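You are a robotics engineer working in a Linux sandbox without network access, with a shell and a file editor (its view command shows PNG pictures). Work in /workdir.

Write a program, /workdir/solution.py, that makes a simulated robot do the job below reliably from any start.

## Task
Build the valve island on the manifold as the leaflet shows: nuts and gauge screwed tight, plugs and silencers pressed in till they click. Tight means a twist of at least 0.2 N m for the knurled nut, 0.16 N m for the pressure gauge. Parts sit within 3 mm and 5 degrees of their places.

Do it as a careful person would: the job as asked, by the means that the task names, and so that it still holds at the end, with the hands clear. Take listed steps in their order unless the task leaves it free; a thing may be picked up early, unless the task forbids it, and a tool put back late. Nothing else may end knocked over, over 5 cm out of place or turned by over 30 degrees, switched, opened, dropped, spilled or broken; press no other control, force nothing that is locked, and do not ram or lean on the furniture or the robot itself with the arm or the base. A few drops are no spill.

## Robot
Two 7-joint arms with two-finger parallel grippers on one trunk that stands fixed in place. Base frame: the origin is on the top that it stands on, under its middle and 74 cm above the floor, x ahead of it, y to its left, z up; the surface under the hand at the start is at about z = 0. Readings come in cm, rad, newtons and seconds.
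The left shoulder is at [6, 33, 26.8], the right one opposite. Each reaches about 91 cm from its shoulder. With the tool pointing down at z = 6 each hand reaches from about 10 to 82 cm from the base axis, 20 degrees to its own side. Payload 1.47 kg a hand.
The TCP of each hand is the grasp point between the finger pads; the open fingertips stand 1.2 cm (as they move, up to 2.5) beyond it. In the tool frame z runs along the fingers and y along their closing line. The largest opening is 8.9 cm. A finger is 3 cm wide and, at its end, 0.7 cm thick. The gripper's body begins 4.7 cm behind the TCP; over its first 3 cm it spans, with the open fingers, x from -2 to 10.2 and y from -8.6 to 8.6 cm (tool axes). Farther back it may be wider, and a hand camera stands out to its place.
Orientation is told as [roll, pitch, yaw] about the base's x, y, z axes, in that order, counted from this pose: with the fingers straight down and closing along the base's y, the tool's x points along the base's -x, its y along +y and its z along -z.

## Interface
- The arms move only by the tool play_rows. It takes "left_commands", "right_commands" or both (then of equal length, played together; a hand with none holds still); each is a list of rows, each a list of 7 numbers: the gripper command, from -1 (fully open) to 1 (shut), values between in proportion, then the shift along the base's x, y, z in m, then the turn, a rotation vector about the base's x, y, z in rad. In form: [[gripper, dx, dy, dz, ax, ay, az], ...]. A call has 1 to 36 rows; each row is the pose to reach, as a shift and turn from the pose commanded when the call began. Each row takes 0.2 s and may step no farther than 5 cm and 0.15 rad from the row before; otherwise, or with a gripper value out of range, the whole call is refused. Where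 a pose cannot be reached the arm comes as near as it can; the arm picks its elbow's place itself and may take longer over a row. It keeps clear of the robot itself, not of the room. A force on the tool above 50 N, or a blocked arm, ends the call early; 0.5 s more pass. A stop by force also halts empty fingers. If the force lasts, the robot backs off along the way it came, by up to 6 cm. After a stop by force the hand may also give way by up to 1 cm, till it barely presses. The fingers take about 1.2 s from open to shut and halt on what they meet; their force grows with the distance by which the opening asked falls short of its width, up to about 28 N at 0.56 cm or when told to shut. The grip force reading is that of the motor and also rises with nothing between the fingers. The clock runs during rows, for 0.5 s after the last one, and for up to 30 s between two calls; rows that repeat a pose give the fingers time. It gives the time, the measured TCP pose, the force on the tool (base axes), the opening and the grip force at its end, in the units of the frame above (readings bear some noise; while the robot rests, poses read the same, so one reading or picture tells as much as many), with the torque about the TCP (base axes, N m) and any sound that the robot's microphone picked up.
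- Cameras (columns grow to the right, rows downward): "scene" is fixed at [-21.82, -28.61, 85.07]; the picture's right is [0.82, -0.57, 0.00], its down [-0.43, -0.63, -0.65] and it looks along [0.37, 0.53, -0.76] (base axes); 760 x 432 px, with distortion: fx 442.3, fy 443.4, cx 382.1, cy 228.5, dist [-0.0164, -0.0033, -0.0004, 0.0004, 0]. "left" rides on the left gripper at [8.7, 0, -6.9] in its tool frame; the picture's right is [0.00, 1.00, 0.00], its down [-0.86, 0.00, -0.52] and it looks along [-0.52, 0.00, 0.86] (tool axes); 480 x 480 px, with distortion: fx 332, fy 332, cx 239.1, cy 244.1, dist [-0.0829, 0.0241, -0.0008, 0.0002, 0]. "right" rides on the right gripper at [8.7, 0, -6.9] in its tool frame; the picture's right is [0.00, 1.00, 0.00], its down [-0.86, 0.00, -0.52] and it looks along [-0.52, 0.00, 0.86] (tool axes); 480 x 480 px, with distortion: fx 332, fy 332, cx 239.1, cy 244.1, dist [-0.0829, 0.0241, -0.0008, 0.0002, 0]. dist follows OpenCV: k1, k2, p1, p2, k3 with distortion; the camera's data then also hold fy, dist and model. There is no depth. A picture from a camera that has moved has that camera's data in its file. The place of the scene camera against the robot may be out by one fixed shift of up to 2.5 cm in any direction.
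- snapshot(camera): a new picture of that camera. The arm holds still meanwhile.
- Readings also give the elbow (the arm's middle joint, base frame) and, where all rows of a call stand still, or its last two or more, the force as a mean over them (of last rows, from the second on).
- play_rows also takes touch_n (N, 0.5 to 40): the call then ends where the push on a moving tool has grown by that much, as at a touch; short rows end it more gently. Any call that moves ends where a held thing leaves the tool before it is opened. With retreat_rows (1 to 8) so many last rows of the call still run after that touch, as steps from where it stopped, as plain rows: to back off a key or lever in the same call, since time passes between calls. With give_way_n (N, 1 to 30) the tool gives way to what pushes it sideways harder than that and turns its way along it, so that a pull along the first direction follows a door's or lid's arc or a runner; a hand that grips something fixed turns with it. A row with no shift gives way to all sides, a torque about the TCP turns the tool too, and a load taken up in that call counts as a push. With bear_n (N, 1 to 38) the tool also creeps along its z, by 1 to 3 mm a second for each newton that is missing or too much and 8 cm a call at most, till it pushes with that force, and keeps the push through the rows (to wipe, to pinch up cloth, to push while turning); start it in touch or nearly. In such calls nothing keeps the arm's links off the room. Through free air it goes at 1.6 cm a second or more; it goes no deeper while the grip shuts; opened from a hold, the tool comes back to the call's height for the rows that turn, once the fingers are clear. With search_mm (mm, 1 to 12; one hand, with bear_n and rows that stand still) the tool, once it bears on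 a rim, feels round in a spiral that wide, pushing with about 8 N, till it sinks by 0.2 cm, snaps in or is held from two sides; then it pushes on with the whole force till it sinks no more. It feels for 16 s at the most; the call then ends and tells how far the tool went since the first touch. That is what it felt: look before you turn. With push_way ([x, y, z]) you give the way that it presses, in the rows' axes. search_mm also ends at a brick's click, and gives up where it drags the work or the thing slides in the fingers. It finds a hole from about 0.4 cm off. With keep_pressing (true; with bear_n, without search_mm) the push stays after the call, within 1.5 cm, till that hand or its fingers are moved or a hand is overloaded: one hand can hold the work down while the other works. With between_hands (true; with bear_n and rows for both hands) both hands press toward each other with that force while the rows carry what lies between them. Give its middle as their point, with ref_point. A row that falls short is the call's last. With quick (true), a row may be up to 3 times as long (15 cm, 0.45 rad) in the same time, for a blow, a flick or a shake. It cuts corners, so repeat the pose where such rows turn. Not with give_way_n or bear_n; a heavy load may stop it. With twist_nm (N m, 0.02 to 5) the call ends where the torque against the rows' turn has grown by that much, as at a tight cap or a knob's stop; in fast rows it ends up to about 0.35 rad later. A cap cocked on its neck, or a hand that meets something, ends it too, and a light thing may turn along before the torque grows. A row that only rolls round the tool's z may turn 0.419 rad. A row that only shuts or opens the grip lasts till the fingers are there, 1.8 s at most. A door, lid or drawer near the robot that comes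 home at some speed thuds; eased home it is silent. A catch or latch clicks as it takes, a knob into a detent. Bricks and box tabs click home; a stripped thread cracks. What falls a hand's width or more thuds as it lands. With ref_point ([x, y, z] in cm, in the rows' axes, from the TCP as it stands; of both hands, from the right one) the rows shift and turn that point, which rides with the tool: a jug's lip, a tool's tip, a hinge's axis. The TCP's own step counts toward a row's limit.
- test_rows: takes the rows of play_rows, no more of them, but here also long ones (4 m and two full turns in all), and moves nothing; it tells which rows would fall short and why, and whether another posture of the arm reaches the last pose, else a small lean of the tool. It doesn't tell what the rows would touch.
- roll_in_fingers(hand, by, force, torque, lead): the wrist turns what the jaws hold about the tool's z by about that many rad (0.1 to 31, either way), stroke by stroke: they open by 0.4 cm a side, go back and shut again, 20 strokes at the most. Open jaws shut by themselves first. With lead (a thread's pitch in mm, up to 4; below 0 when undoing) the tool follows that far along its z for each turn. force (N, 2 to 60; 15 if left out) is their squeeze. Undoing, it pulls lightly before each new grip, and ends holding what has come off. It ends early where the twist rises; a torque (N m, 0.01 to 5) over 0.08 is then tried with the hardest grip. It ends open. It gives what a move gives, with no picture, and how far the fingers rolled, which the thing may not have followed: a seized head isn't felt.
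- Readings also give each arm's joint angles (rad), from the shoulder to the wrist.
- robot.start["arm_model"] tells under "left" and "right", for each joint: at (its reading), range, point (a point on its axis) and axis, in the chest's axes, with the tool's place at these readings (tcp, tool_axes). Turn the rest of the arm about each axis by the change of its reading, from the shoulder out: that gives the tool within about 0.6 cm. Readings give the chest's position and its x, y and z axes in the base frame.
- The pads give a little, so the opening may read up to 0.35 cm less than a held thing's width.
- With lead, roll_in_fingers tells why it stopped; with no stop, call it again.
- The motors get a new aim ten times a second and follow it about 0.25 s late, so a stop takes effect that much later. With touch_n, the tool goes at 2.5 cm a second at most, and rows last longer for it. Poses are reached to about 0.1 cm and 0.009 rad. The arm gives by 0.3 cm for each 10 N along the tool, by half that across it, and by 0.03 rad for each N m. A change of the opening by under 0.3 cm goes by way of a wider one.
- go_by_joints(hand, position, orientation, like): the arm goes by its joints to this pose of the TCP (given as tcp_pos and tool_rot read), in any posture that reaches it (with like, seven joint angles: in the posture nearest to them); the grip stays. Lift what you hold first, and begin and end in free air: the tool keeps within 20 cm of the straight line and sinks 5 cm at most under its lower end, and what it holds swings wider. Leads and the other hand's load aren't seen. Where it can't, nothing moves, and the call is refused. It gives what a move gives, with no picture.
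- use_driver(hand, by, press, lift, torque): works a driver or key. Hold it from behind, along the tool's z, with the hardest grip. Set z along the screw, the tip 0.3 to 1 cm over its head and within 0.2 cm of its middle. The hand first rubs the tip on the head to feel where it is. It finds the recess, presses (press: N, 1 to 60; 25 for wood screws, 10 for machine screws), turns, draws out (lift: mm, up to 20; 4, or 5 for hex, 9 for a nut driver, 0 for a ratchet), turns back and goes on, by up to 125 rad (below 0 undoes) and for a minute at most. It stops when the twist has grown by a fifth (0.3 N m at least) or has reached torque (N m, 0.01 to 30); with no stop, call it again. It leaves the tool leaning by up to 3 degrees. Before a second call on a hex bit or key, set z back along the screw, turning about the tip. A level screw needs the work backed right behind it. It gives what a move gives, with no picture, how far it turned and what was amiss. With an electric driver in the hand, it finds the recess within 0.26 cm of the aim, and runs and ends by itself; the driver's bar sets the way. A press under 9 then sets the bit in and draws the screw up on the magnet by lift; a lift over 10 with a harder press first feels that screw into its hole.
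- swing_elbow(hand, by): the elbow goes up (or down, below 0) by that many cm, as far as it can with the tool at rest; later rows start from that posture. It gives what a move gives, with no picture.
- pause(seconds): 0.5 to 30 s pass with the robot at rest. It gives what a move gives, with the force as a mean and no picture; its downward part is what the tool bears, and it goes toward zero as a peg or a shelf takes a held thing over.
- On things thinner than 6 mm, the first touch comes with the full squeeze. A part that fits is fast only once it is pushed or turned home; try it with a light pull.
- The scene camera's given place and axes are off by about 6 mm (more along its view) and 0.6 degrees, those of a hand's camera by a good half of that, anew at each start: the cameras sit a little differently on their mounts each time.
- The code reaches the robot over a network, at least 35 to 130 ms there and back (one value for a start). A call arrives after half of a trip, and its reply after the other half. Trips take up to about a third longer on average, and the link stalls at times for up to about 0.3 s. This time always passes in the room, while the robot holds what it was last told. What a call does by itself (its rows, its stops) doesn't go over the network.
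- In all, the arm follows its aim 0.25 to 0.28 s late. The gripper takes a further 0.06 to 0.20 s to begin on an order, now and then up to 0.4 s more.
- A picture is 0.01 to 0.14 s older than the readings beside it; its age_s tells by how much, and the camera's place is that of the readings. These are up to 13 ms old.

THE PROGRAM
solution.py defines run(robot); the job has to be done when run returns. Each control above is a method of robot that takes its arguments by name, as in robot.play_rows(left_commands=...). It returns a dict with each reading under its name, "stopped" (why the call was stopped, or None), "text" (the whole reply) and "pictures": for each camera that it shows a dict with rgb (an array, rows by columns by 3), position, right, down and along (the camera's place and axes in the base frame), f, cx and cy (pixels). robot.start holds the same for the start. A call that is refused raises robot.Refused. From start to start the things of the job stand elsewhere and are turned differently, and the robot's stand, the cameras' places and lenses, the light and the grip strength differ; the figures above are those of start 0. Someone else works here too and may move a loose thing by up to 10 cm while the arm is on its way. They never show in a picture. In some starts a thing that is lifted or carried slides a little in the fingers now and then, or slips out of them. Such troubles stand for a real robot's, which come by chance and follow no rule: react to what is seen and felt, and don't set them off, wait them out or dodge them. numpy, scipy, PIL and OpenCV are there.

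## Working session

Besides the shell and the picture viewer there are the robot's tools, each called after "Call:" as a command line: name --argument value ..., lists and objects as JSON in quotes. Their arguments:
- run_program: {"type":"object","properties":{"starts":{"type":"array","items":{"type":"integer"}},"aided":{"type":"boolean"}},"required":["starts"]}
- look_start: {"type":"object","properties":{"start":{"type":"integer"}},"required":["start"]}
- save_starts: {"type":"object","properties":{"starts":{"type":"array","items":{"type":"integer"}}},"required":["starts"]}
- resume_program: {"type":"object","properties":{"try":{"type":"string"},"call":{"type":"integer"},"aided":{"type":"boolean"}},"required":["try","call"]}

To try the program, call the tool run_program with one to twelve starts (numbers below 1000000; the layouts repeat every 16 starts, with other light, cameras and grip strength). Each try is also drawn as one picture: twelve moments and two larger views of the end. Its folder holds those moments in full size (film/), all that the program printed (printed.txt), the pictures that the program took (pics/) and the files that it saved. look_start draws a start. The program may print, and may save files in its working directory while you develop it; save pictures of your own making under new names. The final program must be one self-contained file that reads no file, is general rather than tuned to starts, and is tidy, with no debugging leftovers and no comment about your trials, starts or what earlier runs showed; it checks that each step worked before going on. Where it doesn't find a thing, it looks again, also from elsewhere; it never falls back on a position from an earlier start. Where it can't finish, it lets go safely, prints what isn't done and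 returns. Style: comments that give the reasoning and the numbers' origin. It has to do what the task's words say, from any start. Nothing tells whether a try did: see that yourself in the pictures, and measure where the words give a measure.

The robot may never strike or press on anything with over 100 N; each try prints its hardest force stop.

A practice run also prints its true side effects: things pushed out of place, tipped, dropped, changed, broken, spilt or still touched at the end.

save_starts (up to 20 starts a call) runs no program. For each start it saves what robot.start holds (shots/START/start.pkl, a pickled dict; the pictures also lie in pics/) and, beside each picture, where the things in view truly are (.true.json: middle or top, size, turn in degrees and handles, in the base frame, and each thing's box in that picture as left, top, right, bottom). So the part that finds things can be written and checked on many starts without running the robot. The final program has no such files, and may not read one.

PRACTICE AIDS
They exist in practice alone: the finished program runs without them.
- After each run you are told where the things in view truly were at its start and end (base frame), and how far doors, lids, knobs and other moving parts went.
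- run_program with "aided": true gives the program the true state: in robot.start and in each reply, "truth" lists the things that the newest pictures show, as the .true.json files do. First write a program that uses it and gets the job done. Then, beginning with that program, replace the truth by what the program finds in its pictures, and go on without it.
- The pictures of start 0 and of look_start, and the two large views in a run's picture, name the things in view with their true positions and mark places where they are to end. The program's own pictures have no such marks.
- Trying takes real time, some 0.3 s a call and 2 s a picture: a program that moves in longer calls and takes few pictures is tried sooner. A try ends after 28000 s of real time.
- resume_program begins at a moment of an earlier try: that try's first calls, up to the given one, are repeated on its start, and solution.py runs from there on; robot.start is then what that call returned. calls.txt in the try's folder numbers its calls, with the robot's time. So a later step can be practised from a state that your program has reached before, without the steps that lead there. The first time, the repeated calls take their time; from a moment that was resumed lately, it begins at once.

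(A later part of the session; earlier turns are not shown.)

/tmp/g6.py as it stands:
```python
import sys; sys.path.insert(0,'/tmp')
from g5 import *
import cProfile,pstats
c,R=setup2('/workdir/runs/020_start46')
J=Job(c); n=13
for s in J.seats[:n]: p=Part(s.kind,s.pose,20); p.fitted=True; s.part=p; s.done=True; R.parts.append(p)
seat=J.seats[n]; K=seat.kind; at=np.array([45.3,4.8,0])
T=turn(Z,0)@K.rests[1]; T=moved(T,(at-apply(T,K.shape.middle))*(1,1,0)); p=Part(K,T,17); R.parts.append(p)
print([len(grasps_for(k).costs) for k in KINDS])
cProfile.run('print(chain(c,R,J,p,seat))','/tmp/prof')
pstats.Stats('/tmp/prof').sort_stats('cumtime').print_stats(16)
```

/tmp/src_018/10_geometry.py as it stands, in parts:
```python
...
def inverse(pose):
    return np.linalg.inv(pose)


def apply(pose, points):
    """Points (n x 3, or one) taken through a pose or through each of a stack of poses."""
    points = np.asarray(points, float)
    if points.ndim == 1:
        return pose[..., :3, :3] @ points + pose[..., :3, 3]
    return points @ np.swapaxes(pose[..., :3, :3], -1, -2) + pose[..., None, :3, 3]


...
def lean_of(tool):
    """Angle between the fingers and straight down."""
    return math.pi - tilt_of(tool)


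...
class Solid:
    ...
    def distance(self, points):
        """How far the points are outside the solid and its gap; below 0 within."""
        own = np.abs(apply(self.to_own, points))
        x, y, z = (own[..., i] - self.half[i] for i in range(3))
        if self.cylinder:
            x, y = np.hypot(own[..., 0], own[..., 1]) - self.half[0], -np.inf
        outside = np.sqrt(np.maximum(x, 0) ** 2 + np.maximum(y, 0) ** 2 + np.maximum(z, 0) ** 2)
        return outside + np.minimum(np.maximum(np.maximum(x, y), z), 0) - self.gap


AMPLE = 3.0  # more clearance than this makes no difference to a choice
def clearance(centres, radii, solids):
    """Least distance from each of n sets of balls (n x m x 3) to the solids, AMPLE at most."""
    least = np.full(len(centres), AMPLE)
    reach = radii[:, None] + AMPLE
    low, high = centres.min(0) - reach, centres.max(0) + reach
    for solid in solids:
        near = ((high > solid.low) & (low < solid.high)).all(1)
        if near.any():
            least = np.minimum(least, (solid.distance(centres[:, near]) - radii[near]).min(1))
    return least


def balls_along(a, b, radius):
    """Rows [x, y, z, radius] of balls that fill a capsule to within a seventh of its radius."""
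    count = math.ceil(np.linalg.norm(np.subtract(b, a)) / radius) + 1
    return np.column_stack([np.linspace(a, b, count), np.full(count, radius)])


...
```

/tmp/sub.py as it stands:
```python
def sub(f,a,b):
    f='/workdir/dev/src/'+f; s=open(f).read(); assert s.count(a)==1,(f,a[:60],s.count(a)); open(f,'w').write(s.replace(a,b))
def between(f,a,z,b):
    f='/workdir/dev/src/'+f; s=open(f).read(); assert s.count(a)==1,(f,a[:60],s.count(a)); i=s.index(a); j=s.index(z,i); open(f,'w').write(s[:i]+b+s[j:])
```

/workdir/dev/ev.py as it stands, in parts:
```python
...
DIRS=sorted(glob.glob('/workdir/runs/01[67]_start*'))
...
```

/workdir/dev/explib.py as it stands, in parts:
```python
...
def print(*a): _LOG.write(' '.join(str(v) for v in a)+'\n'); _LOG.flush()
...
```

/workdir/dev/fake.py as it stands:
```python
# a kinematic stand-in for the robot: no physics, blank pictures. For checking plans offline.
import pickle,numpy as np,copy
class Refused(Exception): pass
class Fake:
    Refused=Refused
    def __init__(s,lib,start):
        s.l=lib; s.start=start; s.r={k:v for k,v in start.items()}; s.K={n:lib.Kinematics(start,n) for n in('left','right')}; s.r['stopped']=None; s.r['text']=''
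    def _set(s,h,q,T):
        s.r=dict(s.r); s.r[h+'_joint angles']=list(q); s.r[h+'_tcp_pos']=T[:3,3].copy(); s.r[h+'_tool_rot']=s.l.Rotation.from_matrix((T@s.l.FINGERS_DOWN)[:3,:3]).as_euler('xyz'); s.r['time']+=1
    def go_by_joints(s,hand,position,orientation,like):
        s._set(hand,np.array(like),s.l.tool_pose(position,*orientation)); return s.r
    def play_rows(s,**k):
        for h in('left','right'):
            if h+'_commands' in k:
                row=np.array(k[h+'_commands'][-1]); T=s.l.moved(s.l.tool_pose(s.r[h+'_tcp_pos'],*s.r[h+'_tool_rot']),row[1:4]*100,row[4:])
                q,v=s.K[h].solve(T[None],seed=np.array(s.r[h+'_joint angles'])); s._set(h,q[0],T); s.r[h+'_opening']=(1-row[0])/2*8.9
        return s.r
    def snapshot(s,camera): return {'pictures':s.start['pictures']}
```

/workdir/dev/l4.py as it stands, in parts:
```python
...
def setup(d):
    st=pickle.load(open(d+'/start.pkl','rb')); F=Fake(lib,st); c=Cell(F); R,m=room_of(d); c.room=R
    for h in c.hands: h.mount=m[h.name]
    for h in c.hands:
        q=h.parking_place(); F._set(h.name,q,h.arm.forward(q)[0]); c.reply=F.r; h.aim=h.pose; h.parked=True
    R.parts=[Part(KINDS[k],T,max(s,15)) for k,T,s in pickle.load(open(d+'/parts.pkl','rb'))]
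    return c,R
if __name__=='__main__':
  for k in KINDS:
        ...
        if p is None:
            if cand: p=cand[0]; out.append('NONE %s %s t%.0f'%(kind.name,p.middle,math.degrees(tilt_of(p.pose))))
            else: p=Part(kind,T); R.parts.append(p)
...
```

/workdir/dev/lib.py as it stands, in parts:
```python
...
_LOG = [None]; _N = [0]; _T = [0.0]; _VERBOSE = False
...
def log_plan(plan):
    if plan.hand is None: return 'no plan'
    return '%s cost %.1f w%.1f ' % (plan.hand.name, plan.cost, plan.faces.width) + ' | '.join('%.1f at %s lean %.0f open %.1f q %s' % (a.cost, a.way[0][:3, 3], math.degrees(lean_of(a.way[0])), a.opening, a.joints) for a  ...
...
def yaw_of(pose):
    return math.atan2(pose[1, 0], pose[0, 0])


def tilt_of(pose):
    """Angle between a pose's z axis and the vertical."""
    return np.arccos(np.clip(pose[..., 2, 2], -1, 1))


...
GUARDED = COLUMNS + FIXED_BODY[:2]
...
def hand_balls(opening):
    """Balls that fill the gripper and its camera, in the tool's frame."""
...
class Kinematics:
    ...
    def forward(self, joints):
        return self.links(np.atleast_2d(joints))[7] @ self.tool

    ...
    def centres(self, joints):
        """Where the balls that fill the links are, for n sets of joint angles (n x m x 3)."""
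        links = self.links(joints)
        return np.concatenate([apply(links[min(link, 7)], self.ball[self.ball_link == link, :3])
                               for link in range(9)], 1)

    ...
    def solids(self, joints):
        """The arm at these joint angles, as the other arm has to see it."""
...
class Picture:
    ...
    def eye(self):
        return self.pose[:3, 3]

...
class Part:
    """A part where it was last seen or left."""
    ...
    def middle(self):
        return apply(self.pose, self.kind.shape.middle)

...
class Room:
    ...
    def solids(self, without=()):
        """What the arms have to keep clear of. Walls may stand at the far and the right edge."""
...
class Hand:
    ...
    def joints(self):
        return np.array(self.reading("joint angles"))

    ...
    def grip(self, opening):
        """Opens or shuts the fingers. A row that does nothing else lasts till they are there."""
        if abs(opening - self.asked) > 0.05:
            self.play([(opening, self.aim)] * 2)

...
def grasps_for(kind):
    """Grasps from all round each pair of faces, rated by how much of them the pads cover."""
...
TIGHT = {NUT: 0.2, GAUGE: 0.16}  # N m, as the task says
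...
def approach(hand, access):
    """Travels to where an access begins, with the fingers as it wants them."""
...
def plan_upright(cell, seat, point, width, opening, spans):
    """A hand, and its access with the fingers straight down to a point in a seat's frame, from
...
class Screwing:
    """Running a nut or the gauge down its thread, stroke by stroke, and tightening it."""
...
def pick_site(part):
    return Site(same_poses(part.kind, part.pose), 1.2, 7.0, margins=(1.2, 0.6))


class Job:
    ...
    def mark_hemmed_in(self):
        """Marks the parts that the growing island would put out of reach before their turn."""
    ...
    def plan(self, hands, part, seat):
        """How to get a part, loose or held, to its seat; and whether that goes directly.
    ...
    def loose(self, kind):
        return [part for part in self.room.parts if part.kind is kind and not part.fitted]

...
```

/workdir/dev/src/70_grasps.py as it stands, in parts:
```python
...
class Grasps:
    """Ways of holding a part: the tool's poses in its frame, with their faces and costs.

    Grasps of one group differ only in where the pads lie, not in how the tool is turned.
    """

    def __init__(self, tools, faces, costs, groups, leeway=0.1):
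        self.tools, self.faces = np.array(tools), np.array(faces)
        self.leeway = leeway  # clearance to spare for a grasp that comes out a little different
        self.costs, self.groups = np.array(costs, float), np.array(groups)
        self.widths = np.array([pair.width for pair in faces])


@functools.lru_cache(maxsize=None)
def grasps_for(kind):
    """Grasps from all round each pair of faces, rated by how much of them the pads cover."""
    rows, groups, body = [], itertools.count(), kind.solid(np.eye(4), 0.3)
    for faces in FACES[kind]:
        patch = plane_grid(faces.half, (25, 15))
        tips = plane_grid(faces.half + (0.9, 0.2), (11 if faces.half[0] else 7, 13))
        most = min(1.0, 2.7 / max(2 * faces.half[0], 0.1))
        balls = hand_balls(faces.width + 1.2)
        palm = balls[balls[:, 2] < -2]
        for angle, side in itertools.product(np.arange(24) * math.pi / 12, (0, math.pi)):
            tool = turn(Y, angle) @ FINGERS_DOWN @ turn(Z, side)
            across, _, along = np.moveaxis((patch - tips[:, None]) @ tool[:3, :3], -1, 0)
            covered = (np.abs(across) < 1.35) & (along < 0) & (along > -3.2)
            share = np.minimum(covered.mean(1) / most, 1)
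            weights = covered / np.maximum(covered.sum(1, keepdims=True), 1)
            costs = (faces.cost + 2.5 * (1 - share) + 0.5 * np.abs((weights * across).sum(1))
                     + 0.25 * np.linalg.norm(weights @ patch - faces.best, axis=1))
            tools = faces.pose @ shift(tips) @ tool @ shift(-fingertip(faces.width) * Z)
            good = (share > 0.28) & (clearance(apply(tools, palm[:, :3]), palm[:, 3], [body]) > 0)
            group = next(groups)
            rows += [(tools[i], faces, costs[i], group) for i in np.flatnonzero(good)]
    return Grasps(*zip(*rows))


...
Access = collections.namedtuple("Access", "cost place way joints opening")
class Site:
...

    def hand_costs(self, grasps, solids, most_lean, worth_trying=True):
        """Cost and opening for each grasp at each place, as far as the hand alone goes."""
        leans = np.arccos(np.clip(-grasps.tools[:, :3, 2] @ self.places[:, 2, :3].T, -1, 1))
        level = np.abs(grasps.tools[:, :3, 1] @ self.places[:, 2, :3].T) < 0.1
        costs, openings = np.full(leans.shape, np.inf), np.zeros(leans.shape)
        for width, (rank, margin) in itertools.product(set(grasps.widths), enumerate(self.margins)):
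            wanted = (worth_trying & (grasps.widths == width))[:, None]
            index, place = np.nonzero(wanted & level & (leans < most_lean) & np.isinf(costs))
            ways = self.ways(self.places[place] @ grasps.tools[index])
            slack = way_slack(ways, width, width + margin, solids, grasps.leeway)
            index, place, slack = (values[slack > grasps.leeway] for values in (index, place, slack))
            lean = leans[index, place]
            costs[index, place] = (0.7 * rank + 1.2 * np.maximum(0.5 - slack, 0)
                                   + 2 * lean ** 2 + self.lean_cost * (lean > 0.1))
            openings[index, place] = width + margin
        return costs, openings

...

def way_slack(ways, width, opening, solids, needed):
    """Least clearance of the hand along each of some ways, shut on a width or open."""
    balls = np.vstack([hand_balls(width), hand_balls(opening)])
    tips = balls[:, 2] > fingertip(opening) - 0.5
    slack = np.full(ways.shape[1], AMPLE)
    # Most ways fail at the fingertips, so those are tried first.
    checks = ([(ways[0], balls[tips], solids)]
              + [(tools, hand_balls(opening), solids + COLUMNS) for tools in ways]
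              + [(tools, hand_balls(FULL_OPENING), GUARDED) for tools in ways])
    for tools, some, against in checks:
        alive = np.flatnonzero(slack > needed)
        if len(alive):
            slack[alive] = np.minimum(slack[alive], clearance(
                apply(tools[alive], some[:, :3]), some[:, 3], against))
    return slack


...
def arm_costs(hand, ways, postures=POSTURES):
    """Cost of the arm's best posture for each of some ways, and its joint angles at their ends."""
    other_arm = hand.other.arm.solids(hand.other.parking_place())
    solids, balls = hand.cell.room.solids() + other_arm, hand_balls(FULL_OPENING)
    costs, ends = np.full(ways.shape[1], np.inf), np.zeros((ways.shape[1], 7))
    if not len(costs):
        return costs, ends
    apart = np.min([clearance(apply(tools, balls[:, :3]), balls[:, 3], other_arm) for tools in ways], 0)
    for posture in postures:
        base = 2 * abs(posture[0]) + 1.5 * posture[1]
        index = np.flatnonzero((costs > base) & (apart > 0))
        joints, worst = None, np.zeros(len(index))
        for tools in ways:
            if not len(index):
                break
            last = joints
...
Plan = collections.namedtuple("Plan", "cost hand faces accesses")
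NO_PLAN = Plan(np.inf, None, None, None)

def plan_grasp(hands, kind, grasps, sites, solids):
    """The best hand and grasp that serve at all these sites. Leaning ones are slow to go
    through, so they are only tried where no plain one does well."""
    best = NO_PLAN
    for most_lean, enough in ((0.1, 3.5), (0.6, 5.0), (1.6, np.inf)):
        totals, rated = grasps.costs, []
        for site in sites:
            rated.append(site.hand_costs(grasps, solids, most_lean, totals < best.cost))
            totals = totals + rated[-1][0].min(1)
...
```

```bash
cd /workdir/dev/src; cp 70_grasps.py /tmp/70_old.py; python - <<'EOF'
import sys; sys.path.insert(0,'/tmp')
from sub import *
G='70_grasps.py'
sub(G,'''        self.widths = np.array([pair.width for pair in faces])
''','''        self.widths = np.array([pair.width for pair in faces])
        order = np.lexsort((self.costs, self.groups))
        self.ranks = np.empty(len(order), int)  # each one's place in its group, by cost
        self.ranks[order] = np.arange(len(order)) - np.searchsorted(*[self.groups[order]] * 2)
''')
sub(G,'''    Grasps of one group differ only in where the pads lie, not in how the tool is turned.
''','''    Grasps of one group differ a little in where the pads lie, and not in how the tool is turned.
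''')
sub(G,'''    rows, groups, body = [], itertools.count(), kind.solid(np.eye(4), 0.3)
''','''    rows, groups, body = [], itertools.count(1, 3), kind.solid(np.eye(4), 0.3)
''')
sub(G,'''            group = next(groups)
            rows += [(tools[i], faces, costs[i], group) for i in np.flatnonzero(good)]
''','''            group = next(groups) + np.clip(np.round((tips - faces.best)[:, 0] / 4.5), -1, 1).astype(int)
            rows += [(tools[i], faces, costs[i], group[i]) for i in np.flatnonzero(good)]
''')
between(G,'    def hand_costs(self, grasps','def way_slack(','''    def tightness(self, grasps, chosen, solids, most_lean):
        """Cost and opening for the chosen grasps at each place, as far as the hand alone goes."""
        tools, widths, ups = grasps.tools[chosen], grasps.widths[chosen], self.places[:, 2, :3].T
        fit = (-tools[:, :3, 2] @ ups > math.cos(most_lean)) & (np.abs(tools[:, :3, 1] @ ups) < 0.1)
        costs, openings = np.full(fit.shape, np.inf), np.zeros(fit.shape)
        for width, (rank, margin) in itertools.product(set(widths), enumerate(self.margins)):
            row, place = np.nonzero(fit & (widths == width)[:, None] & np.isinf(costs))
            ways = self.ways(self.places[place] @ tools[row])
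            slack = way_slack(ways, width, width + margin, solids, grasps.leeway)
            row, place, slack = (values[slack > grasps.leeway] for values in (row, place, slack))
            costs[row, place] = 0.7 * rank + 1.2 * np.maximum(0.5 - slack, 0)
            openings[row, place] = width + margin
        return costs, openings

    def accesses(self, hand, kind, grasps, chosen, solids, most_lean):
        """The hand's best access for each of the chosen grasps that has one."""
        tightness, openings = self.tightness(grasps, chosen, solids, most_lean)
        row, place = np.nonzero(np.isfinite(tightness))
        index = chosen[row]
        ways = self.ways(self.places[place] @ grasps.tools[index])
        (costs, joints), leans = arm_costs(hand, ways), lean_of(ways[0])
        costs += tightness[row, place] + 2 * leans ** 2 + self.lean_cost * (leans > 0.1)
        found, load = {}, kind.balls
        for i in np.argsort(costs)[:np.isfinite(costs).sum()]:
            if index[i] not in found:
                carried = apply(ways[2:, i] @ inverse(grasps.tools[index[i]]), load[:, :3])
                if clearance(carried, load[:, 3], solids).min() > 0:
                    found[index[i]] = Access(costs[i], self.places[place[i]], ways[:, i], joints[i],
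                                             openings[row[i], place[i]])
        return found


''')
s=open('/workdir/dev/src/'+G).read(); i=s.index('def plan_grasp(')
s=s[:i]+'''def shortlist(grasps, sites, solids, most_lean, limit):
    """Of each group the grasp that does best at all the sites, as far as the hand alone goes.
    The cheap ones are tried first, which mostly rules out the rest."""
    bounds, best = np.full(grasps.groups.max() + 1, limit), {}
    for low, high in ((0, 3), (3, 12), (12, 40), (40, np.inf)):
        batch = np.flatnonzero((grasps.ranks >= low) & (grasps.ranks < high))
        totals = grasps.costs[batch]
        for site in sites:
            hopeful = totals < bounds[grasps.groups[batch]]
            batch = batch[hopeful]
            totals = totals[hopeful] + site.tightness(grasps, batch, solids, most_lean)[0].min(1)
        for index, group, total in zip(batch, grasps.groups[batch], totals):
            if total < bounds[group]:
                bounds[group], best[group] = total, index
    return np.array(list(best.values()), int)


def plan_grasp(hands, kind, grasps, sites, solids):
    """The best hand and grasp that serve at all these sites. Leaning ones are slow to go
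    through, so they are only tried where no plain one does well."""
    best = NO_PLAN
    for most_lean, enough in ((0.1, 3.5), (0.6, 5.0), (1.6, np.inf)):
        chosen = shortlist(grasps, sites, solids, most_lean, best.cost)
        for hand in hands:
            left, found = chosen, []
            for site in sites:
                found.append(site.accesses(hand, kind, grasps, left, solids, most_lean))
                left = np.array(list(found[-1]), int)
            for index in left:
                accesses = [by_grasp[index] for by_grasp in found]
                cost = grasps.costs[index] + sum(access.cost for access in accesses)
                if cost < best.cost:
                    best = Plan(cost, hand, grasps.faces[index], accesses)
        if best.cost < enough:
            break
    return best


'''
open('/workdir/dev/src/'+G,'w').write(s)
g='10_geometry.py'
sub(g,'''        own = np.abs(apply(self.to_own, points))
        x, y, z = (own[..., i] - self.half[i] for i in range(3))
        if self.cylinder:
            x, y = np.hypot(own[..., 0], own[..., 1]) - self.half[0], -np.inf
        outside = np.sqrt(np.maximum(x, 0) ** 2 + np.maximum(y, 0) ** 2 + np.maximum(z, 0) ** 2)
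        return outside + np.minimum(np.maximum(np.maximum(x, y), z), 0) - self.gap
''','''        own = np.abs(self.to_own[:3, :3] @ points.reshape(-1, 3).T + self.to_own[:3, 3:])
        beyond = own - self.half[:, None]
        if self.cylinder:
            beyond = np.array([np.sqrt(own[0] ** 2 + own[1] ** 2) - self.half[0], beyond[2]])
        outside = np.sqrt((np.maximum(beyond, 0) ** 2).sum(0))
        return (outside + np.minimum(beyond.max(0), 0) - self.gap).reshape(points.shape[:-1])
''')
sub(g,'''    least = np.full(len(centres), AMPLE)
    reach = radii[:, None] + AMPLE
    low, high = centres.min(0) - reach, centres.max(0) + reach
    for solid in solids:
        near = ((high > solid.low) & (low < solid.high)).all(1)
        if near.any():
            least = np.minimum(least, (solid.distance(centres[:, near]) - radii[near]).min(1))
    return least
''','''    least = np.full(len(centres), AMPLE)
    if not len(centres):
        return least
    lows, highs = (np.array([getattr(solid, end) for solid in solids])[:, None] for end in ("low", "high"))
    # Only those sets, and those of their balls, whose bounding boxes come near a solid count.
    near_balls, near_sets = (
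        ((centres.max(axis) + reach > lows) & (centres.min(axis) - reach < highs)).all(-1)
        for axis, reach in ((0, radii[:, None] + AMPLE), (1, radii.max() + AMPLE)))
    for solid, sets, balls in zip(solids, near_sets, near_balls):
        if sets.any() and balls.any():
            distances = solid.distance(centres[sets][:, balls]) - radii[balls]
            least[sets] = np.minimum(least[sets], distances.min(1))
    return least
''')
sub(G,'''        if len(alive):
            slack[alive] = np.minimum(slack[alive], clearance(
                apply(tools[alive], some[:, :3]), some[:, 3], against))
''','''        centres = apply(tools[alive], some[:, :3])
        slack[alive] = np.minimum(slack[alive], clearance(centres, some[:, 3], against))
''')
sub(G,'''    if not len(costs):
        return costs, ends
''','')
EOF
cd /workdir; python dev/build.py lib; export OMP_NUM_THREADS=1 OPENBLAS_NUM_THREADS=1; timeout 500 python /tmp/g6.py | cut -c1-170
```

```text
/workdir/dev/lib.py 2617 lines
[6530, 6530, 7824, 2694, 11210, 2524, 2574]
l 18.8 w2.2 lean 15>75 to [ 9.46 76.  ] t0 (75s) | l 1.7 w2.2 lean 0>0 to SEAT t0 (0s)
Wed Dec 23 03:11:38 2026    /tmp/prof

         10028171 function calls (10028123 primitive calls) in 75.874 seconds

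   Ordered by: cumulative time
   List reduced from 280 to 16 due to restriction <16>

   ncalls  tottime  percall  cumtime  percall filename:lineno(function)
        1    0.000    0.000   75.874   75.874 {built-in method builtins.exec}
        1    0.000    0.000   75.873   75.873 <string>:1(<module>)
        1    0.000    0.000   75.873   75.873 /tmp/g5.py:4(chain)
        2    0.000    0.000   75.873   37.936 /workdir/dev/lib.py:2418(plan)
       22    0.002    0.000   75.757    3.443 /workdir/dev/lib.py:1892(plan_grasp)
        6    0.001    0.000   67.593   11.265 /workdir/dev/lib.py:2401(stage)
      576    0.476    0.001   62.902    0.109 /workdir/dev/lib.py:1784(tightness)
       52    0.031    0.001   62.177    1.196 /workdir/dev/lib.py:1875(shortlist)
     2096    0.451    0.000   61.783    0.029 /workdir/dev/lib.py:1816(way_slack)
    21485    9.057    0.000   58.245    0.003 /workdir/dev/lib.py:184(clearance)
   630687   31.775    0.000   31.775    0.000 {method 'reduce' of 'numpy.ufunc' objects}
    24165    2.576    0.000   31.202    0.001 /workdir/dev/lib.py:191(<genexpr>)
    44172    8.892    0.000   15.704    0.000 /workdir/dev/lib.py:171(distance)
    68290    0.056    0.000   13.986    0.000 {method 'min' of 'numpy.ndarray' objects}
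   104793    0.077    0.000   13.881    0.000 {method 'max' of 'numpy.ndarray' objects}
```

```bash
cd /workdir/dev/src; python - <<'EOF'
import sys; sys.path.insert(0,'/tmp')
from sub import *
g='10_geometry.py'
between(g,'''    lows, highs = (np.array(''','def balls_along','''    # Only those sets, and those of their balls, whose bounding boxes come near a solid count.
    lows, highs = np.array([(solid.low, solid.high) for solid in solids]).transpose(1, 0, 2)[..., None]
    by_axis = np.ascontiguousarray(centres.transpose(2, 0, 1))
    near_balls, near_sets = (
        ((by_axis.max(axis) + reach > lows) & (by_axis.min(axis) - reach < highs)).all(1)
        for axis, reach in ((1, radii + AMPLE), (2, radii.max() + AMPLE)))
    for i in np.flatnonzero(near_balls.any(1) & near_sets.any(1)):
        sets, balls = near_sets[i], near_balls[i]
        distances = solids[i].distance(centres[sets][:, balls]) - radii[balls]
        least[sets] = np.minimum(least[sets], distances.min(1))
    return least


''')
G='70_grasps.py'
between(G,'    def tightness(self, grasps','            ways = self.ways(self.places[place] @ tools[row])','''    def admits(self, grasps, most_lean):
        """At which places each grasp has its pads side by side, leans little enough, and leaves
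        the hand above the table. This is quick, and rules out most of them."""
        rows = self.places[:, 2] @ grasps.tools  # the tool's axes and origin, upward
        fit = (-rows[..., 2] > math.cos(most_lean)) & (np.abs(rows[..., 1]) < 0.1)
        for width in set(grasps.widths):
            some, balls = fit & (grasps.widths == width)[:, None], hand_balls(width)
            fit[some] = (rows[some][:, :3] @ balls[:, :3].T - balls[:, 3]).min(1) > -rows[some][:, 3]
        return fit

    def tightness(self, grasps, chosen, admitted, solids):
        """Cost and opening for the chosen grasps at each place, as far as the hand alone goes."""
        tools, widths, fit = grasps.tools[chosen], grasps.widths[chosen], admitted[chosen]
        costs, openings = np.full(fit.shape, np.inf), np.zeros(fit.shape)
        for width, (rank, margin) in itertools.product(set(widths), enumerate(self.margins)):
            row, place = np.nonzero(fit & (widths == width)[:, None] & np.isinf(costs))
''')
sub(G,'''    def accesses(self, hand, kind, grasps, chosen, solids, most_lean):''','''    def accesses(self, hand, kind, grasps, chosen, admitted, solids):''')
sub(G,'self.tightness(grasps, chosen, solids, most_lean)','self.tightness(grasps, chosen, admitted, solids)')
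between(G,'def shortlist(','def plan_grasp','''def shortlist(grasps, sites, admitted, solids, limit):
    """Of each group the grasp that does best at all the sites, as far as the hand alone goes.
    The cheap ones are tried first, which mostly rules out the rest."""
    bounds, best = np.full(grasps.groups.max() + 1, limit), {}
    left = np.flatnonzero(np.all([fit.any(1) for fit in admitted], 0))
    left = left[np.lexsort((grasps.costs[left], grasps.groups[left]))]
    ranks = np.arange(len(left)) - np.searchsorted(grasps.groups[left], grasps.groups[left])
    for low, high in ((0, 3), (3, 12), (12, 40), (40, np.inf)):
        batch = left[(ranks >= low) & (ranks < high)]
        totals = grasps.costs[batch]
        for site, fit in sorted(zip(sites, admitted), key=lambda pair: len(pair[0].places)):
            hopeful = totals < bounds[grasps.groups[batch]]
            batch = batch[hopeful]
            totals = totals[hopeful] + site.tightness(grasps, batch, fit, solids)[0].min(1)
        for index, group, total in zip(batch, grasps.groups[batch], totals):
            if total < bounds[group]:
                bounds[group], best[group] = total, index
    return np.array(list(best.values()), int)


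''')
sub(G,'''        chosen = shortlist(grasps, sites, solids, most_lean, best.cost)
''','''        admitted = [site.admits(grasps, most_lean) for site in sites]
        chosen = shortlist(grasps, sites, admitted, solids, best.cost)
''')
sub(G,'''            for site in sites:
                found.append(site.accesses(hand, kind, grasps, left, solids, most_lean))
''','''            for site, fit in zip(sites, admitted):
                found.append(site.accesses(hand, kind, grasps, left, fit, solids))
''')
sub(G,'''        order = np.lexsort((self.costs, self.groups))
        self.ranks = np.empty(len(order), int)  # each one's place in its group, by cost
        self.ranks[order] = np.arange(len(order)) - np.searchsorted(*[self.groups[order]] * 2)
''','')
EOF
cd /workdir; python dev/build.py lib; export OMP_NUM_THREADS=1 OPENBLAS_NUM_THREADS=1; timeout 500 python /tmp/g6.py | cut -c1-170
```

```text
/workdir/dev/lib.py 2628 lines
[6530, 6530, 7824, 2694, 11210, 2524, 2574]
l 18.8 w2.2 lean 15>75 to [ 9.46 76.  ] t0 (13s) | l 1.7 w2.2 lean 0>0 to SEAT t0 (0s)
Wed Dec 23 03:13:06 2026    /tmp/prof

         7871159 function calls (7871111 primitive calls) in 13.489 seconds

   Ordered by: cumulative time
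   List reduced from 286 to 16 due to restriction <16>

   ncalls  tottime  percall  cumtime  percall filename:lineno(function)
        1    0.000    0.000   13.489   13.489 {built-in method builtins.exec}
        1    0.000    0.000   13.489   13.489 <string>:1(<module>)
        1    0.000    0.000   13.489   13.489 /tmp/g5.py:4(chain)
        2    0.000    0.000   13.488    6.744 /workdir/dev/lib.py:2429(plan)
       22    0.003    0.000   13.393    0.609 /workdir/dev/lib.py:1902(plan_grasp)
      160    0.018    0.000   10.730    0.067 /workdir/dev/lib.py:1805(accesses)
      160    0.059    0.000   10.255    0.064 /workdir/dev/lib.py:1847(arm_costs)
        6    0.001    0.000    9.126    1.521 /workdir/dev/lib.py:2412(stage)
     1513    1.042    0.001    7.505    0.005 /workdir/dev/lib.py:328(solve)
    17659    0.836    0.000    3.019    0.000 /workdir/dev/lib.py:316(links)
     7481    0.498    0.000    1.943    0.000 /workdir/dev/lib.py:184(clearance)
   124383    1.453    0.000    1.915    0.000 /workdir/dev/lib.py:58(turn)
      104    1.324    0.013    1.723    0.017 /workdir/dev/lib.py:1782(admits)
     1545    0.152    0.000    1.576    0.001 /workdir/dev/lib.py:373(clearance)
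    15289    0.483    0.000    1.422    0.000 /workdir/dev/lib.py:136(difference)
      576    0.027    0.000    1.308    0.002 /workdir/dev/lib.py:1792(tightness)
```

```bash
cd /workdir/dev; cat > l9.py <<'EOF'
# whole job, plans and routes only, on the fake robot
from l4 import *
def put(c,h,q):
    F=c.robot; F._set(h.name,q,h.arm.forward(q)[0]); c.reply=F.r; h.aim=h.pose
def go(c,h,a,out,what):
    n=len(open('/tmp/ev_log%d.txt'%os.getpid()).read().split('detour'))
    try: approach(h,a)
    except Trouble as t: out.append('   !! %s %s'%(what,t)); put(c,h,a.joints)
    if len(open('/tmp/ev_log%d.txt'%os.getpid()).read().split('detour'))>n: out.append('   detour '+what)
if __name__=='__main__':
  lib._LOG[0]=open('/tmp/ev_log%d.txt'%os.getpid(),'w')
  for d in DIRS[int(sys.argv[1]):int(sys.argv[2])]:
    c,R=setup(d); out=[]; t0=time.time(); J=Job(c); J.mark_hemmed_in()
    for seat in J.seats:
        for h in c.hands: h.shunned.clear()
        for step in range(8):
            parts=[p for p in R.parts if p.in_the_way] or J.loose(seat.kind)
            if not parts: p=Part(seat.kind,seat.pose); R.parts.append(p); out.append('missing '+seat.name); break
            opts=[]
            for p in sorted(parts,key=lambda p:(-p.moves,tilt_of(p.pose))):
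                opts.append((*J.plan(c.hands,p,seat),p))
                if opts[-1][0].cost<3.5: break
            P,direct,p=min(opts,key=lambda o:o[0].cost)
            if P is NO_PLAN:
                out.append('NONE %s %s t%.0f'%(p.kind.name,p.middle,math.degrees(tilt_of(p.pose))))
                if p.in_the_way: p.in_the_way=False; continue
                break
            a,b=P.accesses; h=P.hand
            if P.cost>6: out.append('%s %s t%.0f %s cost %.1f (%.1f %.1f) w%.1f leans %.0f %.0f q3 %.1f %.1f J6 %.1f %.1f J7 %.1f %.1f %s'%(seat.name if p.kind is seat.kind else 'CLEAR '+p.kind.name,p.middle,math.degrees(tilt_of(p.pose)),h.name[0],P.cost,a.cost,b.cost,P.faces.width,math.degrees(lean_of(a.way[0])),math.degrees(lean_of(b.way[0])),a.joints[2],b.joints[2],a.joints[5],b.joints[5],a.joints[6],b.joints[6],'' if direct else 'to %s'%b.place[:2,3]))
            go(c,h,a,out,'to '+p.kind.name); h.grip(P.faces.width); h.held,h.faces,h.hold=p,P.faces,inverse(a.way[0])@a.place; R.parts.remove(p)
            go(c,h,b,out,'with '+p.kind.name); h.held=None; R.parts.append(p)
            if direct: break
            p.pose=b.place; p.moves+=1; p.in_the_way=False
        p.pose=seat.pose; p.fitted=True; seat.part=p; seat.done=True
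        try:
            if seat.kind in TIGHT:
                S=Screwing(c,seat)
                if S.access.cost>5: out.append('screw %s %s cost %.1f stroke %.1f %s'%(seat.name,S.hand.name,S.access.cost,S.stroke,S.access.joints))
                go(c,S.hand,S.access,out,'to screw '+seat.name)
            sh=seat.kind.shape; plan_upright(c,seat,(-1.7,0,sh.prisms[0].length) if sh.radius>3.5 else (0,0,sh.corners[:,2].max()),0.0,0.0,[0])
        except Trouble as t: out.append('   !! %s'%t)
    print(d[-2:],'L%d'%(int(d[-2:])%16),R.manifold[:2,3],'%.0fs'%(time.time()-t0)); print('\n'.join('    '+o for o in out),flush=True)
EOF
export OMP_NUM_THREADS=1 OPENBLAS_NUM_THREADS=1; (timeout 570 python l9.py 0 8 > /tmp/o1.txt 2>&1 &) ; timeout 570 python l9.py 8 16 > /tmp/o2.txt 2>&1; sleep 5; cat /tmp/o1.txt /tmp/o2.txt | cut -c1-190
```

```text
28 L12 [ 26. -11.] 19s
    plug of station 4 [ 42.19 -50.89   1.1 ] t90 r cost 11.3 (1.3 6.8) w3.5 leans 15 75 q3 0.0 0.0 J6 1.1 1.6 J7 0.0 -2.9 
29 L13 [30.99 24.02] 19s
    coil of station 4 [19.35 30.3   1.38] t0 l cost 6.8 (2.2 2.3) w2.8 leans 45 45 q3 0.0 0.0 J6 1.3 1.7 J7 -0.3 0.3 
30 L14 [31.   23.99] 38s
    plug of station 4 [45.22  4.75  1.1 ] t90 r cost 17.8 (0.3 1.2) w3.5 leans 0 0 q3 0.0 0.0 J6 0.9 0.8 J7 0.7 -1.5 to [ 53.46 -33.59]
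    plug of station 4 [ 54.  -32.    1.1] t90 l cost 10.4 (4.2 2.5) w3.5 leans 60 30 q3 0.0 0.0 J6 0.7 1.0 J7 -2.2 1.4 
31 L15 [ 26. -21.] 28s
    CLEAR plug [ 18.79 -34.45   1.59] t0 r cost 16.7 (2.1 1.5) w3.5 leans 30 30 q3 0.0 0.0 J6 1.3 0.8 J7 0.1 -1.1 to [ 25.62 -75.62]
    missing nut of station 4
    missing far silencer
    missing near silencer
    gauge [ 41.27 -41.79   2.1 ] t90 r cost 13.7 (0.2 0.9) w4.2 leans 0 0 q3 0.0 0.0 J6 0.8 0.8 J7 -1.0 2.0 to [18.63 13.37]
    gauge [20.  12.   2.1] t90 r cost 7.4 (3.5 3.8) w4.2 leans 45 45 q3 0.0 0.0 J6 0.9 1.5 J7 -2.4 0.1 
    screw gauge right cost 8.1 stroke 1.2 [ 0.75 -1.4  -1.    3.   -0.98  1.48 -1.53]
32 L0 [21. 24.] 37s
    blue valve of station 1 [34.83 36.25  1.7 ] t0 l cost 6.0 (1.8 1.4) w2.6 leans 30 30 q3 0.0 0.0 J6 1.3 1.6 J7 -0.2 0.0 
    missing gold valve of station 3
    blue valve of station 4 [ 6.78 51.95  1.7 ] t0 l cost 7.1 (4.7 1.1) w2.6 leans 15 15 q3 -0.5 0.0 J6 -0.8 1.3 J7 2.1 0.6 
    missing coil of station 4
33 L1 [ 26.02 -21.  ] 22s
    missing nut of station 4
    plug of station 2 [ 18.65 -15.28   1.1 ] t90 l cost 18.4 (1.7 0.3) w3.2 leans 0 0 q3 0.0 0.0 J6 0.8 0.8 J7 -1.4 0.6 to [42.53 11.59]
       detour to plug
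       detour with plug
    plug of station 2 [42.  10.   1.1] t90 r cost 9.2 (1.9 3.3) w3.5 leans 30 60 q3 0.0 0.0 J6 0.5 1.7 J7 -1.7 -0.3 
    missing plug of station 3
    missing plug of station 4
    screw gauge right cost 8.0 stroke 1.2 [ 0.75 -1.4  -1.    3.   -0.98  1.48 -1.53]
/workdir/dev/lib.py:1440: UserWarning: Gimbal lock detected. Setting third angle to zero since it is not possible to uniquely determine all angles.
  self.follow(begin, end)
/workdir/dev/lib.py:1471: UserWarning: Gimbal lock detected. Setting third angle to zero since it is not possible to uniquely determine all angles.
  reply = self.cell.take(self.cell.robot.go_by_joints(
/workdir/dev/lib.py:1292: UserWarning: Gimbal lock detected. Setting third angle to zero since it is not possible to uniquely determine all angles.
  reply = self.cell.take(self.cell.robot.play_rows(**{f"{self.name}_commands": rows}, **options))
34 L2 [ 26. -21.] 28s
    gold valve of station 3 [ 4.62 12.54  1.7 ] t0 r cost 6.2 (1.6 2.3) w2.6 leans 0 0 q3 0.0 0.0 J6 0.7 1.1 J7 -0.1 -2.8 
    coil of station 4 [18.43 24.73  1.38] t180 l cost 21.8 (2.5 3.4) w2.8 leans 45 45 q3 0.0 0.0 J6 1.3 1.2 J7 0.3 2.5 to [35.03  7.03]
    coil of station 4 [36.    8.    3.79] t90 l cost 12.0 (8.3 2.0) w2.8 leans 90 0 q3 0.0 0.0 J6 2.0 1.2 J7 -2.7 -1.8 
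    missing nut of station 4
    plug of station 2 [ 41.86 -48.32   1.73] t90 r cost 9.9 (2.5 5.3) w2.2 leans 45 45 q3 0.0 -0.5 J6 1.2 -1.1 J7 -0.6 -0.4 
    missing plug of station 3
    missing plug of station 4
    missing near silencer
    missing gauge
    screw gauge right cost 8.0 stroke 1.2 [ 0.75 -1.41 -1.    3.   -0.98  1.48 -1.53]
35 L3 [31.   23.99] 24s

/workdir/dev/lib.py:1440: UserWarning: Gimbal lock detected. Setting third angle to zero since it is not possible to uniquely determine all angles.
  self.follow(begin, end)
/workdir/dev/lib.py:1471: UserWarning: Gimbal lock detected. Setting third angle to zero since it is not possible to uniquely determine all angles.
  reply = self.cell.take(self.cell.robot.go_by_joints(
/workdir/dev/lib.py:1292: UserWarning: Gimbal lock detected. Setting third angle to zero since it is not possible to uniquely determine all angles.
  reply = self.cell.take(self.cell.robot.play_rows(**{f"{self.name}_commands": rows}, **options))
36 L4 [ 26.   -21.02] 30s
    coil of station 4 [55.09 10.56  1.38] t180 l cost 22.3 (1.7 4.7) w2.8 leans 30 60 q3 0.0 0.0 J6 1.2 1.4 J7 0.9 2.7 to [35.03  7.03]
    coil of station 4 [36.    8.    3.79] t90 l cost 12.0 (8.3 2.0) w2.8 leans 90 0 q3 0.0 0.0 J6 2.0 1.2 J7 -2.7 -1.8 
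    plug of station 4 [ 13.35 -45.4    1.59] t0 r cost 9.3 (4.6 4.2) w2.2 leans 0 0 q3 -0.5 -0.5 J6 -0.8 -1.0 J7 -2.5 0.6 
    missing gauge
    screw gauge right cost 7.9 stroke 1.2 [ 0.75 -1.4  -1.    3.   -0.98  1.48 -1.53]
37 L5 [31. 24.] 26s
    CLEAR plug [17.83 30.28  1.59] t0 r cost 12.5 (1.6 1.3) w2.2 leans 30 30 q3 0.0 0.0 J6 0.8 1.1 J7 1.4 0.6 to [13.46 -8.  ]
38 L6 [ 26.01 -10.99] 29s
    blue valve of station 4 [8.94 6.8  1.7 ] t0 r cost 7.3 (2.2 3.9) w2.6 leans 15 15 q3 0.0 -0.5 J6 1.1 -1.0 J7 -0.2 1.5 
    plug of station 4 [ 42.24 -41.58   1.1 ] t90 r cost 19.3 (0.7 1.4) w3.5 leans 0 0 q3 0.0 0.0 J6 0.7 0.8 J7 -0.2 1.5 to [10.41 14.54]
    plug of station 4 [12.  14.   1.1] t90 r cost 10.1 (4.7 1.7) w3.5 leans 60 30 q3 0.0 0.0 J6 1.6 1.4 J7 -2.5 -0.4 
    missing gauge
39 L7 [ 26.   -10.99] 49s
    plug of station 4 [ 32.67 -58.63   1.73] t90 r cost 11.4 (1.4 8.2) w2.2 leans 15 75 q3 0.0 -0.5 J6 1.0 -0.9 J7 0.7 -0.1 
       detour with plug
    gauge [ 16.28 -29.91   2.1 ] t90 l cost 16.3 (2.1 1.4) w4.2 leans 30 30 q3 0.0 0.0 J6 1.3 1.1 J7 1.1 0.7 to [40.   43.94]
    gauge [40.  42.   2.1] t90 r cost 6.5 (2.8 3.6) w4.2 leans 45 45 q3 0.0 0.0 J6 0.4 1.4 J7 -1.5 0.2 
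40 L8 [ 26.01 -15.99] 19s
    NONE coil [11.71 24.26  1.38] t0
    missing nut of station 4
    missing plug of station 4
41 L9 [ 21.   -10.99] 27s
       detour to coil
    missing plug of station 3
    missing plug of station 4
    missing near silencer
    screw gauge left cost 5.2 stroke 1.2 [1.32 0.58 0.   1.58 0.   0.98 0.53]
42 L10 [20.99  3.98] 32s
    NONE blue valve [10.51 24.42  1.7 ] t0
    plug of station 4 [  9.03 -19.36   1.73] t90 l cost 18.1 (1.8 1.5) w2.2 leans 30 30 q3 0.0 0.0 J6 1.1 1.0 J7 1.0 0.9 to [36.88 61.12]
    plug of station 4 [38.   60.    1.74] t90 l cost 8.7 (4.9 1.8) w2.2 leans 60 30 q3 0.0 0.0 J6 1.5 1.0 J7 2.6 -1.1 
43 L11 [ 26. -16.] 25s
    coil of station 4 [27.51 11.49  1.38] t180 r cost 19.7 (2.4 2.6) w2.8 leans 45 45 q3 0.0 0.0 J6 1.3 -0.6 J7 0.7 -0.1 to [37.03 11.03]
    coil of station 4 [38.   12.    3.79] t90 l cost 9.7 (6.1 2.2) w2.8 leans 75 15 q3 0.0 0.0 J6 1.8 1.0 J7 -2.7 -1.7 
    missing nut of station 4
    missing plug of station 4
```

```bash
cd /workdir/dev; cat > /tmp/h1.py <<'EOF'
import sys; sys.path.insert(0,'/workdir/dev')
from l4 import *
lay=pickle.load(open('layouts.pkl','rb'))
for d in DIRS:
    c,R=setup(d)
    for p in R.parts:
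        dist=min(np.linalg.norm(p.middle[:2]-(7.7,y)) for y in (-33,33))
        if dist<13.5 or np.linalg.norm(p.middle[:2])<13:
            G=grasps_for(p.kind); solids=R.solids([p]); site=pick_site(p)
            P=plan_grasp(c.hands,p.kind,G,[site],solids)
            # best slack against the guarded only
            fit=site.admits(G,1.6); i,pl=np.nonzero(fit); T=site.places[pl]@G.tools[i]; b=hand_balls(8.9)
            s=clearance(apply(T,b[:,:3]),b[:,3],GUARDED)
            k=s.argmax()
            print('L%d'%(int(d[-2:])%16),p.kind.name,p.middle,'yaw %.0f tilt %.0f'%(math.degrees(yaw_of(p.pose)),math.degrees(tilt_of(p.pose))),'dist %.1f'%dist,'guard best %.2f lean %.0f'%(s[k],math.degrees(lean_of(T[k]))),log_plan(P)[:90])
EOF
export OMP_NUM_THREADS=1 OPENBLAS_NUM_THREADS=1; python /tmp/h1.py; cat /tmp/p4.py | head -50
```

```text
L12 blue valve [12.83  1.97  1.7 ] yaw 167 tilt 0 dist 31.4 guard best 3.00 lean 0 left cost 1.9 w2.6 0.5 at [13.6   1.79  3.15] lean 0 open 3.8 q [ 1.33 -0.32  0.    2.73  
L13 coil [19.35 30.3   1.38] yaw -104 tilt 0 dist 12.0 guard best 0.87 lean 60 left cost 4.6 w2.8 2.4 at [18.21 25.87  3.14] lean 45 open 4.0 q [ 1.32 -0.21  0.    2.78 
L14 blue valve [20.25 29.54  1.7 ] yaw 179 tilt 0 dist 13.0 guard best 3.00 lean 0 right cost 2.6 w2.6 1.5 at [22.05 29.53  2.86] lean 0 open 3.8 q [1.32 0.72 0.   1.36 0.  
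L15 plug [ 18.79 -34.45   1.59] yaw 65 tilt 0 dist 11.2 guard best 3.00 lean 75 right cost 6.2 w3.5 2.1 at [ 18.54 -34.34   4.38] lean 30 open 4.7 q [-0.28 -0.46  0.    2
L15 blue valve [ 4.05 10.24  1.7 ] yaw 26 tilt 0 dist 23.0 guard best 3.00 lean 0 right cost 1.8 w2.6 1.2 at [ 6.08 11.25  2.86] lean 0 open 3.8 q [ 1.57  0.08  0.    2.31 
L0 plug [9.   8.12 1.59] yaw 32 tilt 0 dist 24.9 guard best 3.00 lean 0 right cost 0.5 w2.2 0.5 at [9.45 8.4  3.1 ] lean 0 open 3.4 q [ 1.49 -0.    0.    2.41  0.
L1 blue valve [ 8.8  -6.99  1.7 ] yaw -106 tilt 0 dist 26.0 guard best 3.00 lean 15 left cost 1.7 w2.6 1.0 at [ 8.16 -9.16  2.86] lean 0 open 3.8 q [ 1.52  0.02  0.    2.38 -
L2 coil [11.7  -5.43  1.37] yaw 30 tilt 0 dist 27.9 guard best 3.00 lean 0 right cost 1.1 w2.8 0.6 at [12.51 -4.96  3.08] lean 0 open 4.0 q [ 1.34 -0.45  0.    2.83 
L3 gauge [ 9.52 -5.14  1.94] yaw -1 tilt 0 dist 27.9 guard best 3.00 lean 0 left cost 0.8 w4.2 0.6 at [ 9.73 -5.36  4.39] lean 0 open 5.4 q [ 1.47 -0.12  0.    2.5   
L3 coil [17.42 26.12  1.38] yaw 30 tilt 0 dist 11.9 guard best 3.00 lean 60 right cost 3.1 w2.8 1.8 at [19.85 27.53  3.08] lean 0 open 4.0 q [1.35 0.62 0.   1.51 0.  
L3 silencer [7.37 7.25 2.23] yaw 0 tilt 0 dist 25.8 guard best 3.00 lean 0 right cost 0.6 w1.6 0.6 at [7.37 7.25 3.72] lean 0 open 2.8 q [ 1.54 -0.06  0.    2.45  0.
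L4 blue valve [ 1.93 11.82  1.7 ] yaw -176 tilt 0 dist 21.9 guard best 3.00 lean 60 right cost 3.2 w2.6 1.7 at [ 3.73 11.96  3.15] lean 0 open 3.8 q [ 1.62  0.1   0.    2.28 
L5 plug [17.83 30.28  1.59] yaw 138 tilt 0 dist 10.5 guard best 2.85 lean 75 right cost 2.2 w2.2 1.6 at [18.05 30.08  3.46] lean 30 open 3.4 q [1.2  0.55 0.   1.73 0.7
L6 blue valve [8.94 6.8  1.7 ] yaw -80 tilt 0 dist 26.2 guard best 3.00 lean 0 right cost 3.4 w2.6 2.2 at [8.86 7.21 3.34] lean 15 open 3.8 q [ 1.54  0.18  0.    2.13 -0
L7 gauge [ 16.28 -29.91   2.1 ] yaw -175 tilt 90 dist 9.1 guard best 2.33 lean 60 left cost 2.7 w4.2 2.1 at [ 16.86 -29.86   3.55] lean 30 open 5.4 q [1.18 0.85 0.   1.18 0
L7 gold valve [8.53 7.85 1.7 ] yaw -148 tilt 0 dist 25.2 guard best 3.00 lean 0 right cost 1.9 w2.6 1.1 at [8.34 7.73 2.86] lean 0 open 3.8 q [ 1.51 -0.02  0.    2.43 -0.
L8 coil [ 8.04 -8.68  1.38] yaw 166 tilt 0 dist 24.3 guard best 3.00 lean 0 left cost 1.3 w2.8 0.6 at [ 8.04 -8.68  3.08] lean 0 open 4.0 q [ 1.52  0.    0.    2.4  -
L8 coil [11.71 24.26  1.38] yaw 31 tilt 0 dist 9.6 guard best -0.61 lean 60 no plan
L9 nut [ 20.01 -36.24   2.8 ] yaw 2 tilt 0 dist 12.7 guard best 3.00 lean 15 right cost 3.3 w2.5 1.8 at [ 20.36 -36.23   5.59] lean 30 open 3.7 q [-0.09 -0.4   0.    2
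L10 plug [ 9.02 -8.65  1.59] yaw -180 tilt 0 dist 24.4 guard best 3.00 lean 0 left cost 1.6 w2.2 0.6 at [ 9.33 -8.65  3.1 ] lean 0 open 3.4 q [ 1.49  0.    0.    2.4  -
L10 silencer [ 9.45 -3.56  2.23] yaw 1 tilt 0 dist 29.5 guard best 3.00 lean 0 left cost 2.3 w1.6 1.0 at [10.28 -3.89  4.52] lean 0 open 2.8 q [ 1.46 -0.17  0.    2.54 -
L10 blue valve [10.51 24.42  1.7 ] yaw 13 tilt 0 dist 9.0 guard best -0.85 lean 60 no plan
L10 coil [6.67 9.15 1.38] yaw -169 tilt 0 dist 23.9 guard best 3.00 lean 0 right cost 1.7 w2.8 0.5 at [8.51 9.5  3.08] lean 0 open 4.0 q [ 1.51  0.03  0.    2.37 -0.
L10 blue valve [19.95 31.95  1.7 ] yaw 175 tilt 0 dist 12.3 guard best 3.00 lean 0 right cost 2.9 w2.6 1.4 at [21.75 31.8   3.15] lean 0 open 3.8 q [ 1.33  0.8   0.    1.2  
L11 gold valve [13.88 23.09  1.7 ] yaw -49 tilt 0 dist 11.7 guard best 3.00 lean 0 right cost 2.6 w2.6 1.5 at [15.13 21.66  3.34] lean 15 open 3.8 q [1.32 0.3  0.   2.06 0.3
import sys; sys.path.insert(0,'/workdir/dev')
from lib import *
D=pickle.load(open('/tmp/probe.pkl','rb'))
E=[(c,op,T,why) for c,op,T,why in D if c[1]!=0 and 'body' in why and not (c[1]>0 and lean_of(T)<0.3)]
B=hand_balls(8.9)
W=np.array([apply(T,B[:,:3])-c for c,op,T,why in E])
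def dist(p,W=W):
    return np.minimum(Solid(shift((p[2],0,0)),(p[0],p[0],p[1]),0,cylinder=True).distance(W),Solid(shift((p[4],0,0)),(p[3],p[3],30),0,cylinder=True).distance(W))-B[:,3]-1.0
res=lambda p: dist(p).min(1)
for H in (3,6,9):
    r=least_squares(res,[6.3,H,1,4.5,0],bounds=([3,0.5,-3,2,-3],[10,30,3,8,3]),loss='soft_l1',f_scale=0.2); print(r.x,np.percentile(res(r.x),[0,5,25,50,75,95,100]))
d=dist(r.x)
for i in np.argsort(-np.abs(res(r.x)))[:14]:
    c,op,T,why=E[i]; rr=T[:3,3]-c; print('   %.2f'%res(r.x)[i],B[d[i].argmin()],W[i,d[i].argmin()],'lean %.0f'%math.degrees(lean_of(T)),op,T[:3,:3].T@unit(-rr*(1,1,0)))
print('other arm'); O=[(c,op,T,why) for c,op,T,why in D if c[1]<0 and 'other' in why]
W2=np.array([apply(T,B[:,:3])-c for c,op,T,why in O]); d=dist(r.x,W2); print(np.percentile(d.min(1),[0,5,25,50,75,95,100]))
print('mast'); M=[(c,op,T,why) for c,op,T,why in D if c[1]==0]
W3=np.array([apply(T,B[:,:3])-c for c,op,T,why in M])
for name,S in (('foot',FIXED_BODY[:2]),('all',FIXED_BODY[:4])):
    d=np.min([s.distance(W3)-B[:,3] for s in S],0); print(name,np.percentile(d.min(1),[0,5,25,50,75,90,95,100]))
for i in np.argsort(-d.min(1))[:8]: c,op,T,why=M[i]; print('   %.2f'%d[i].min(),B[d[i].argmin()],W3[i,d[i].argmin()],'lean %.0f'%math.degrees(lean_of(T)),T[:3,3],why)
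```

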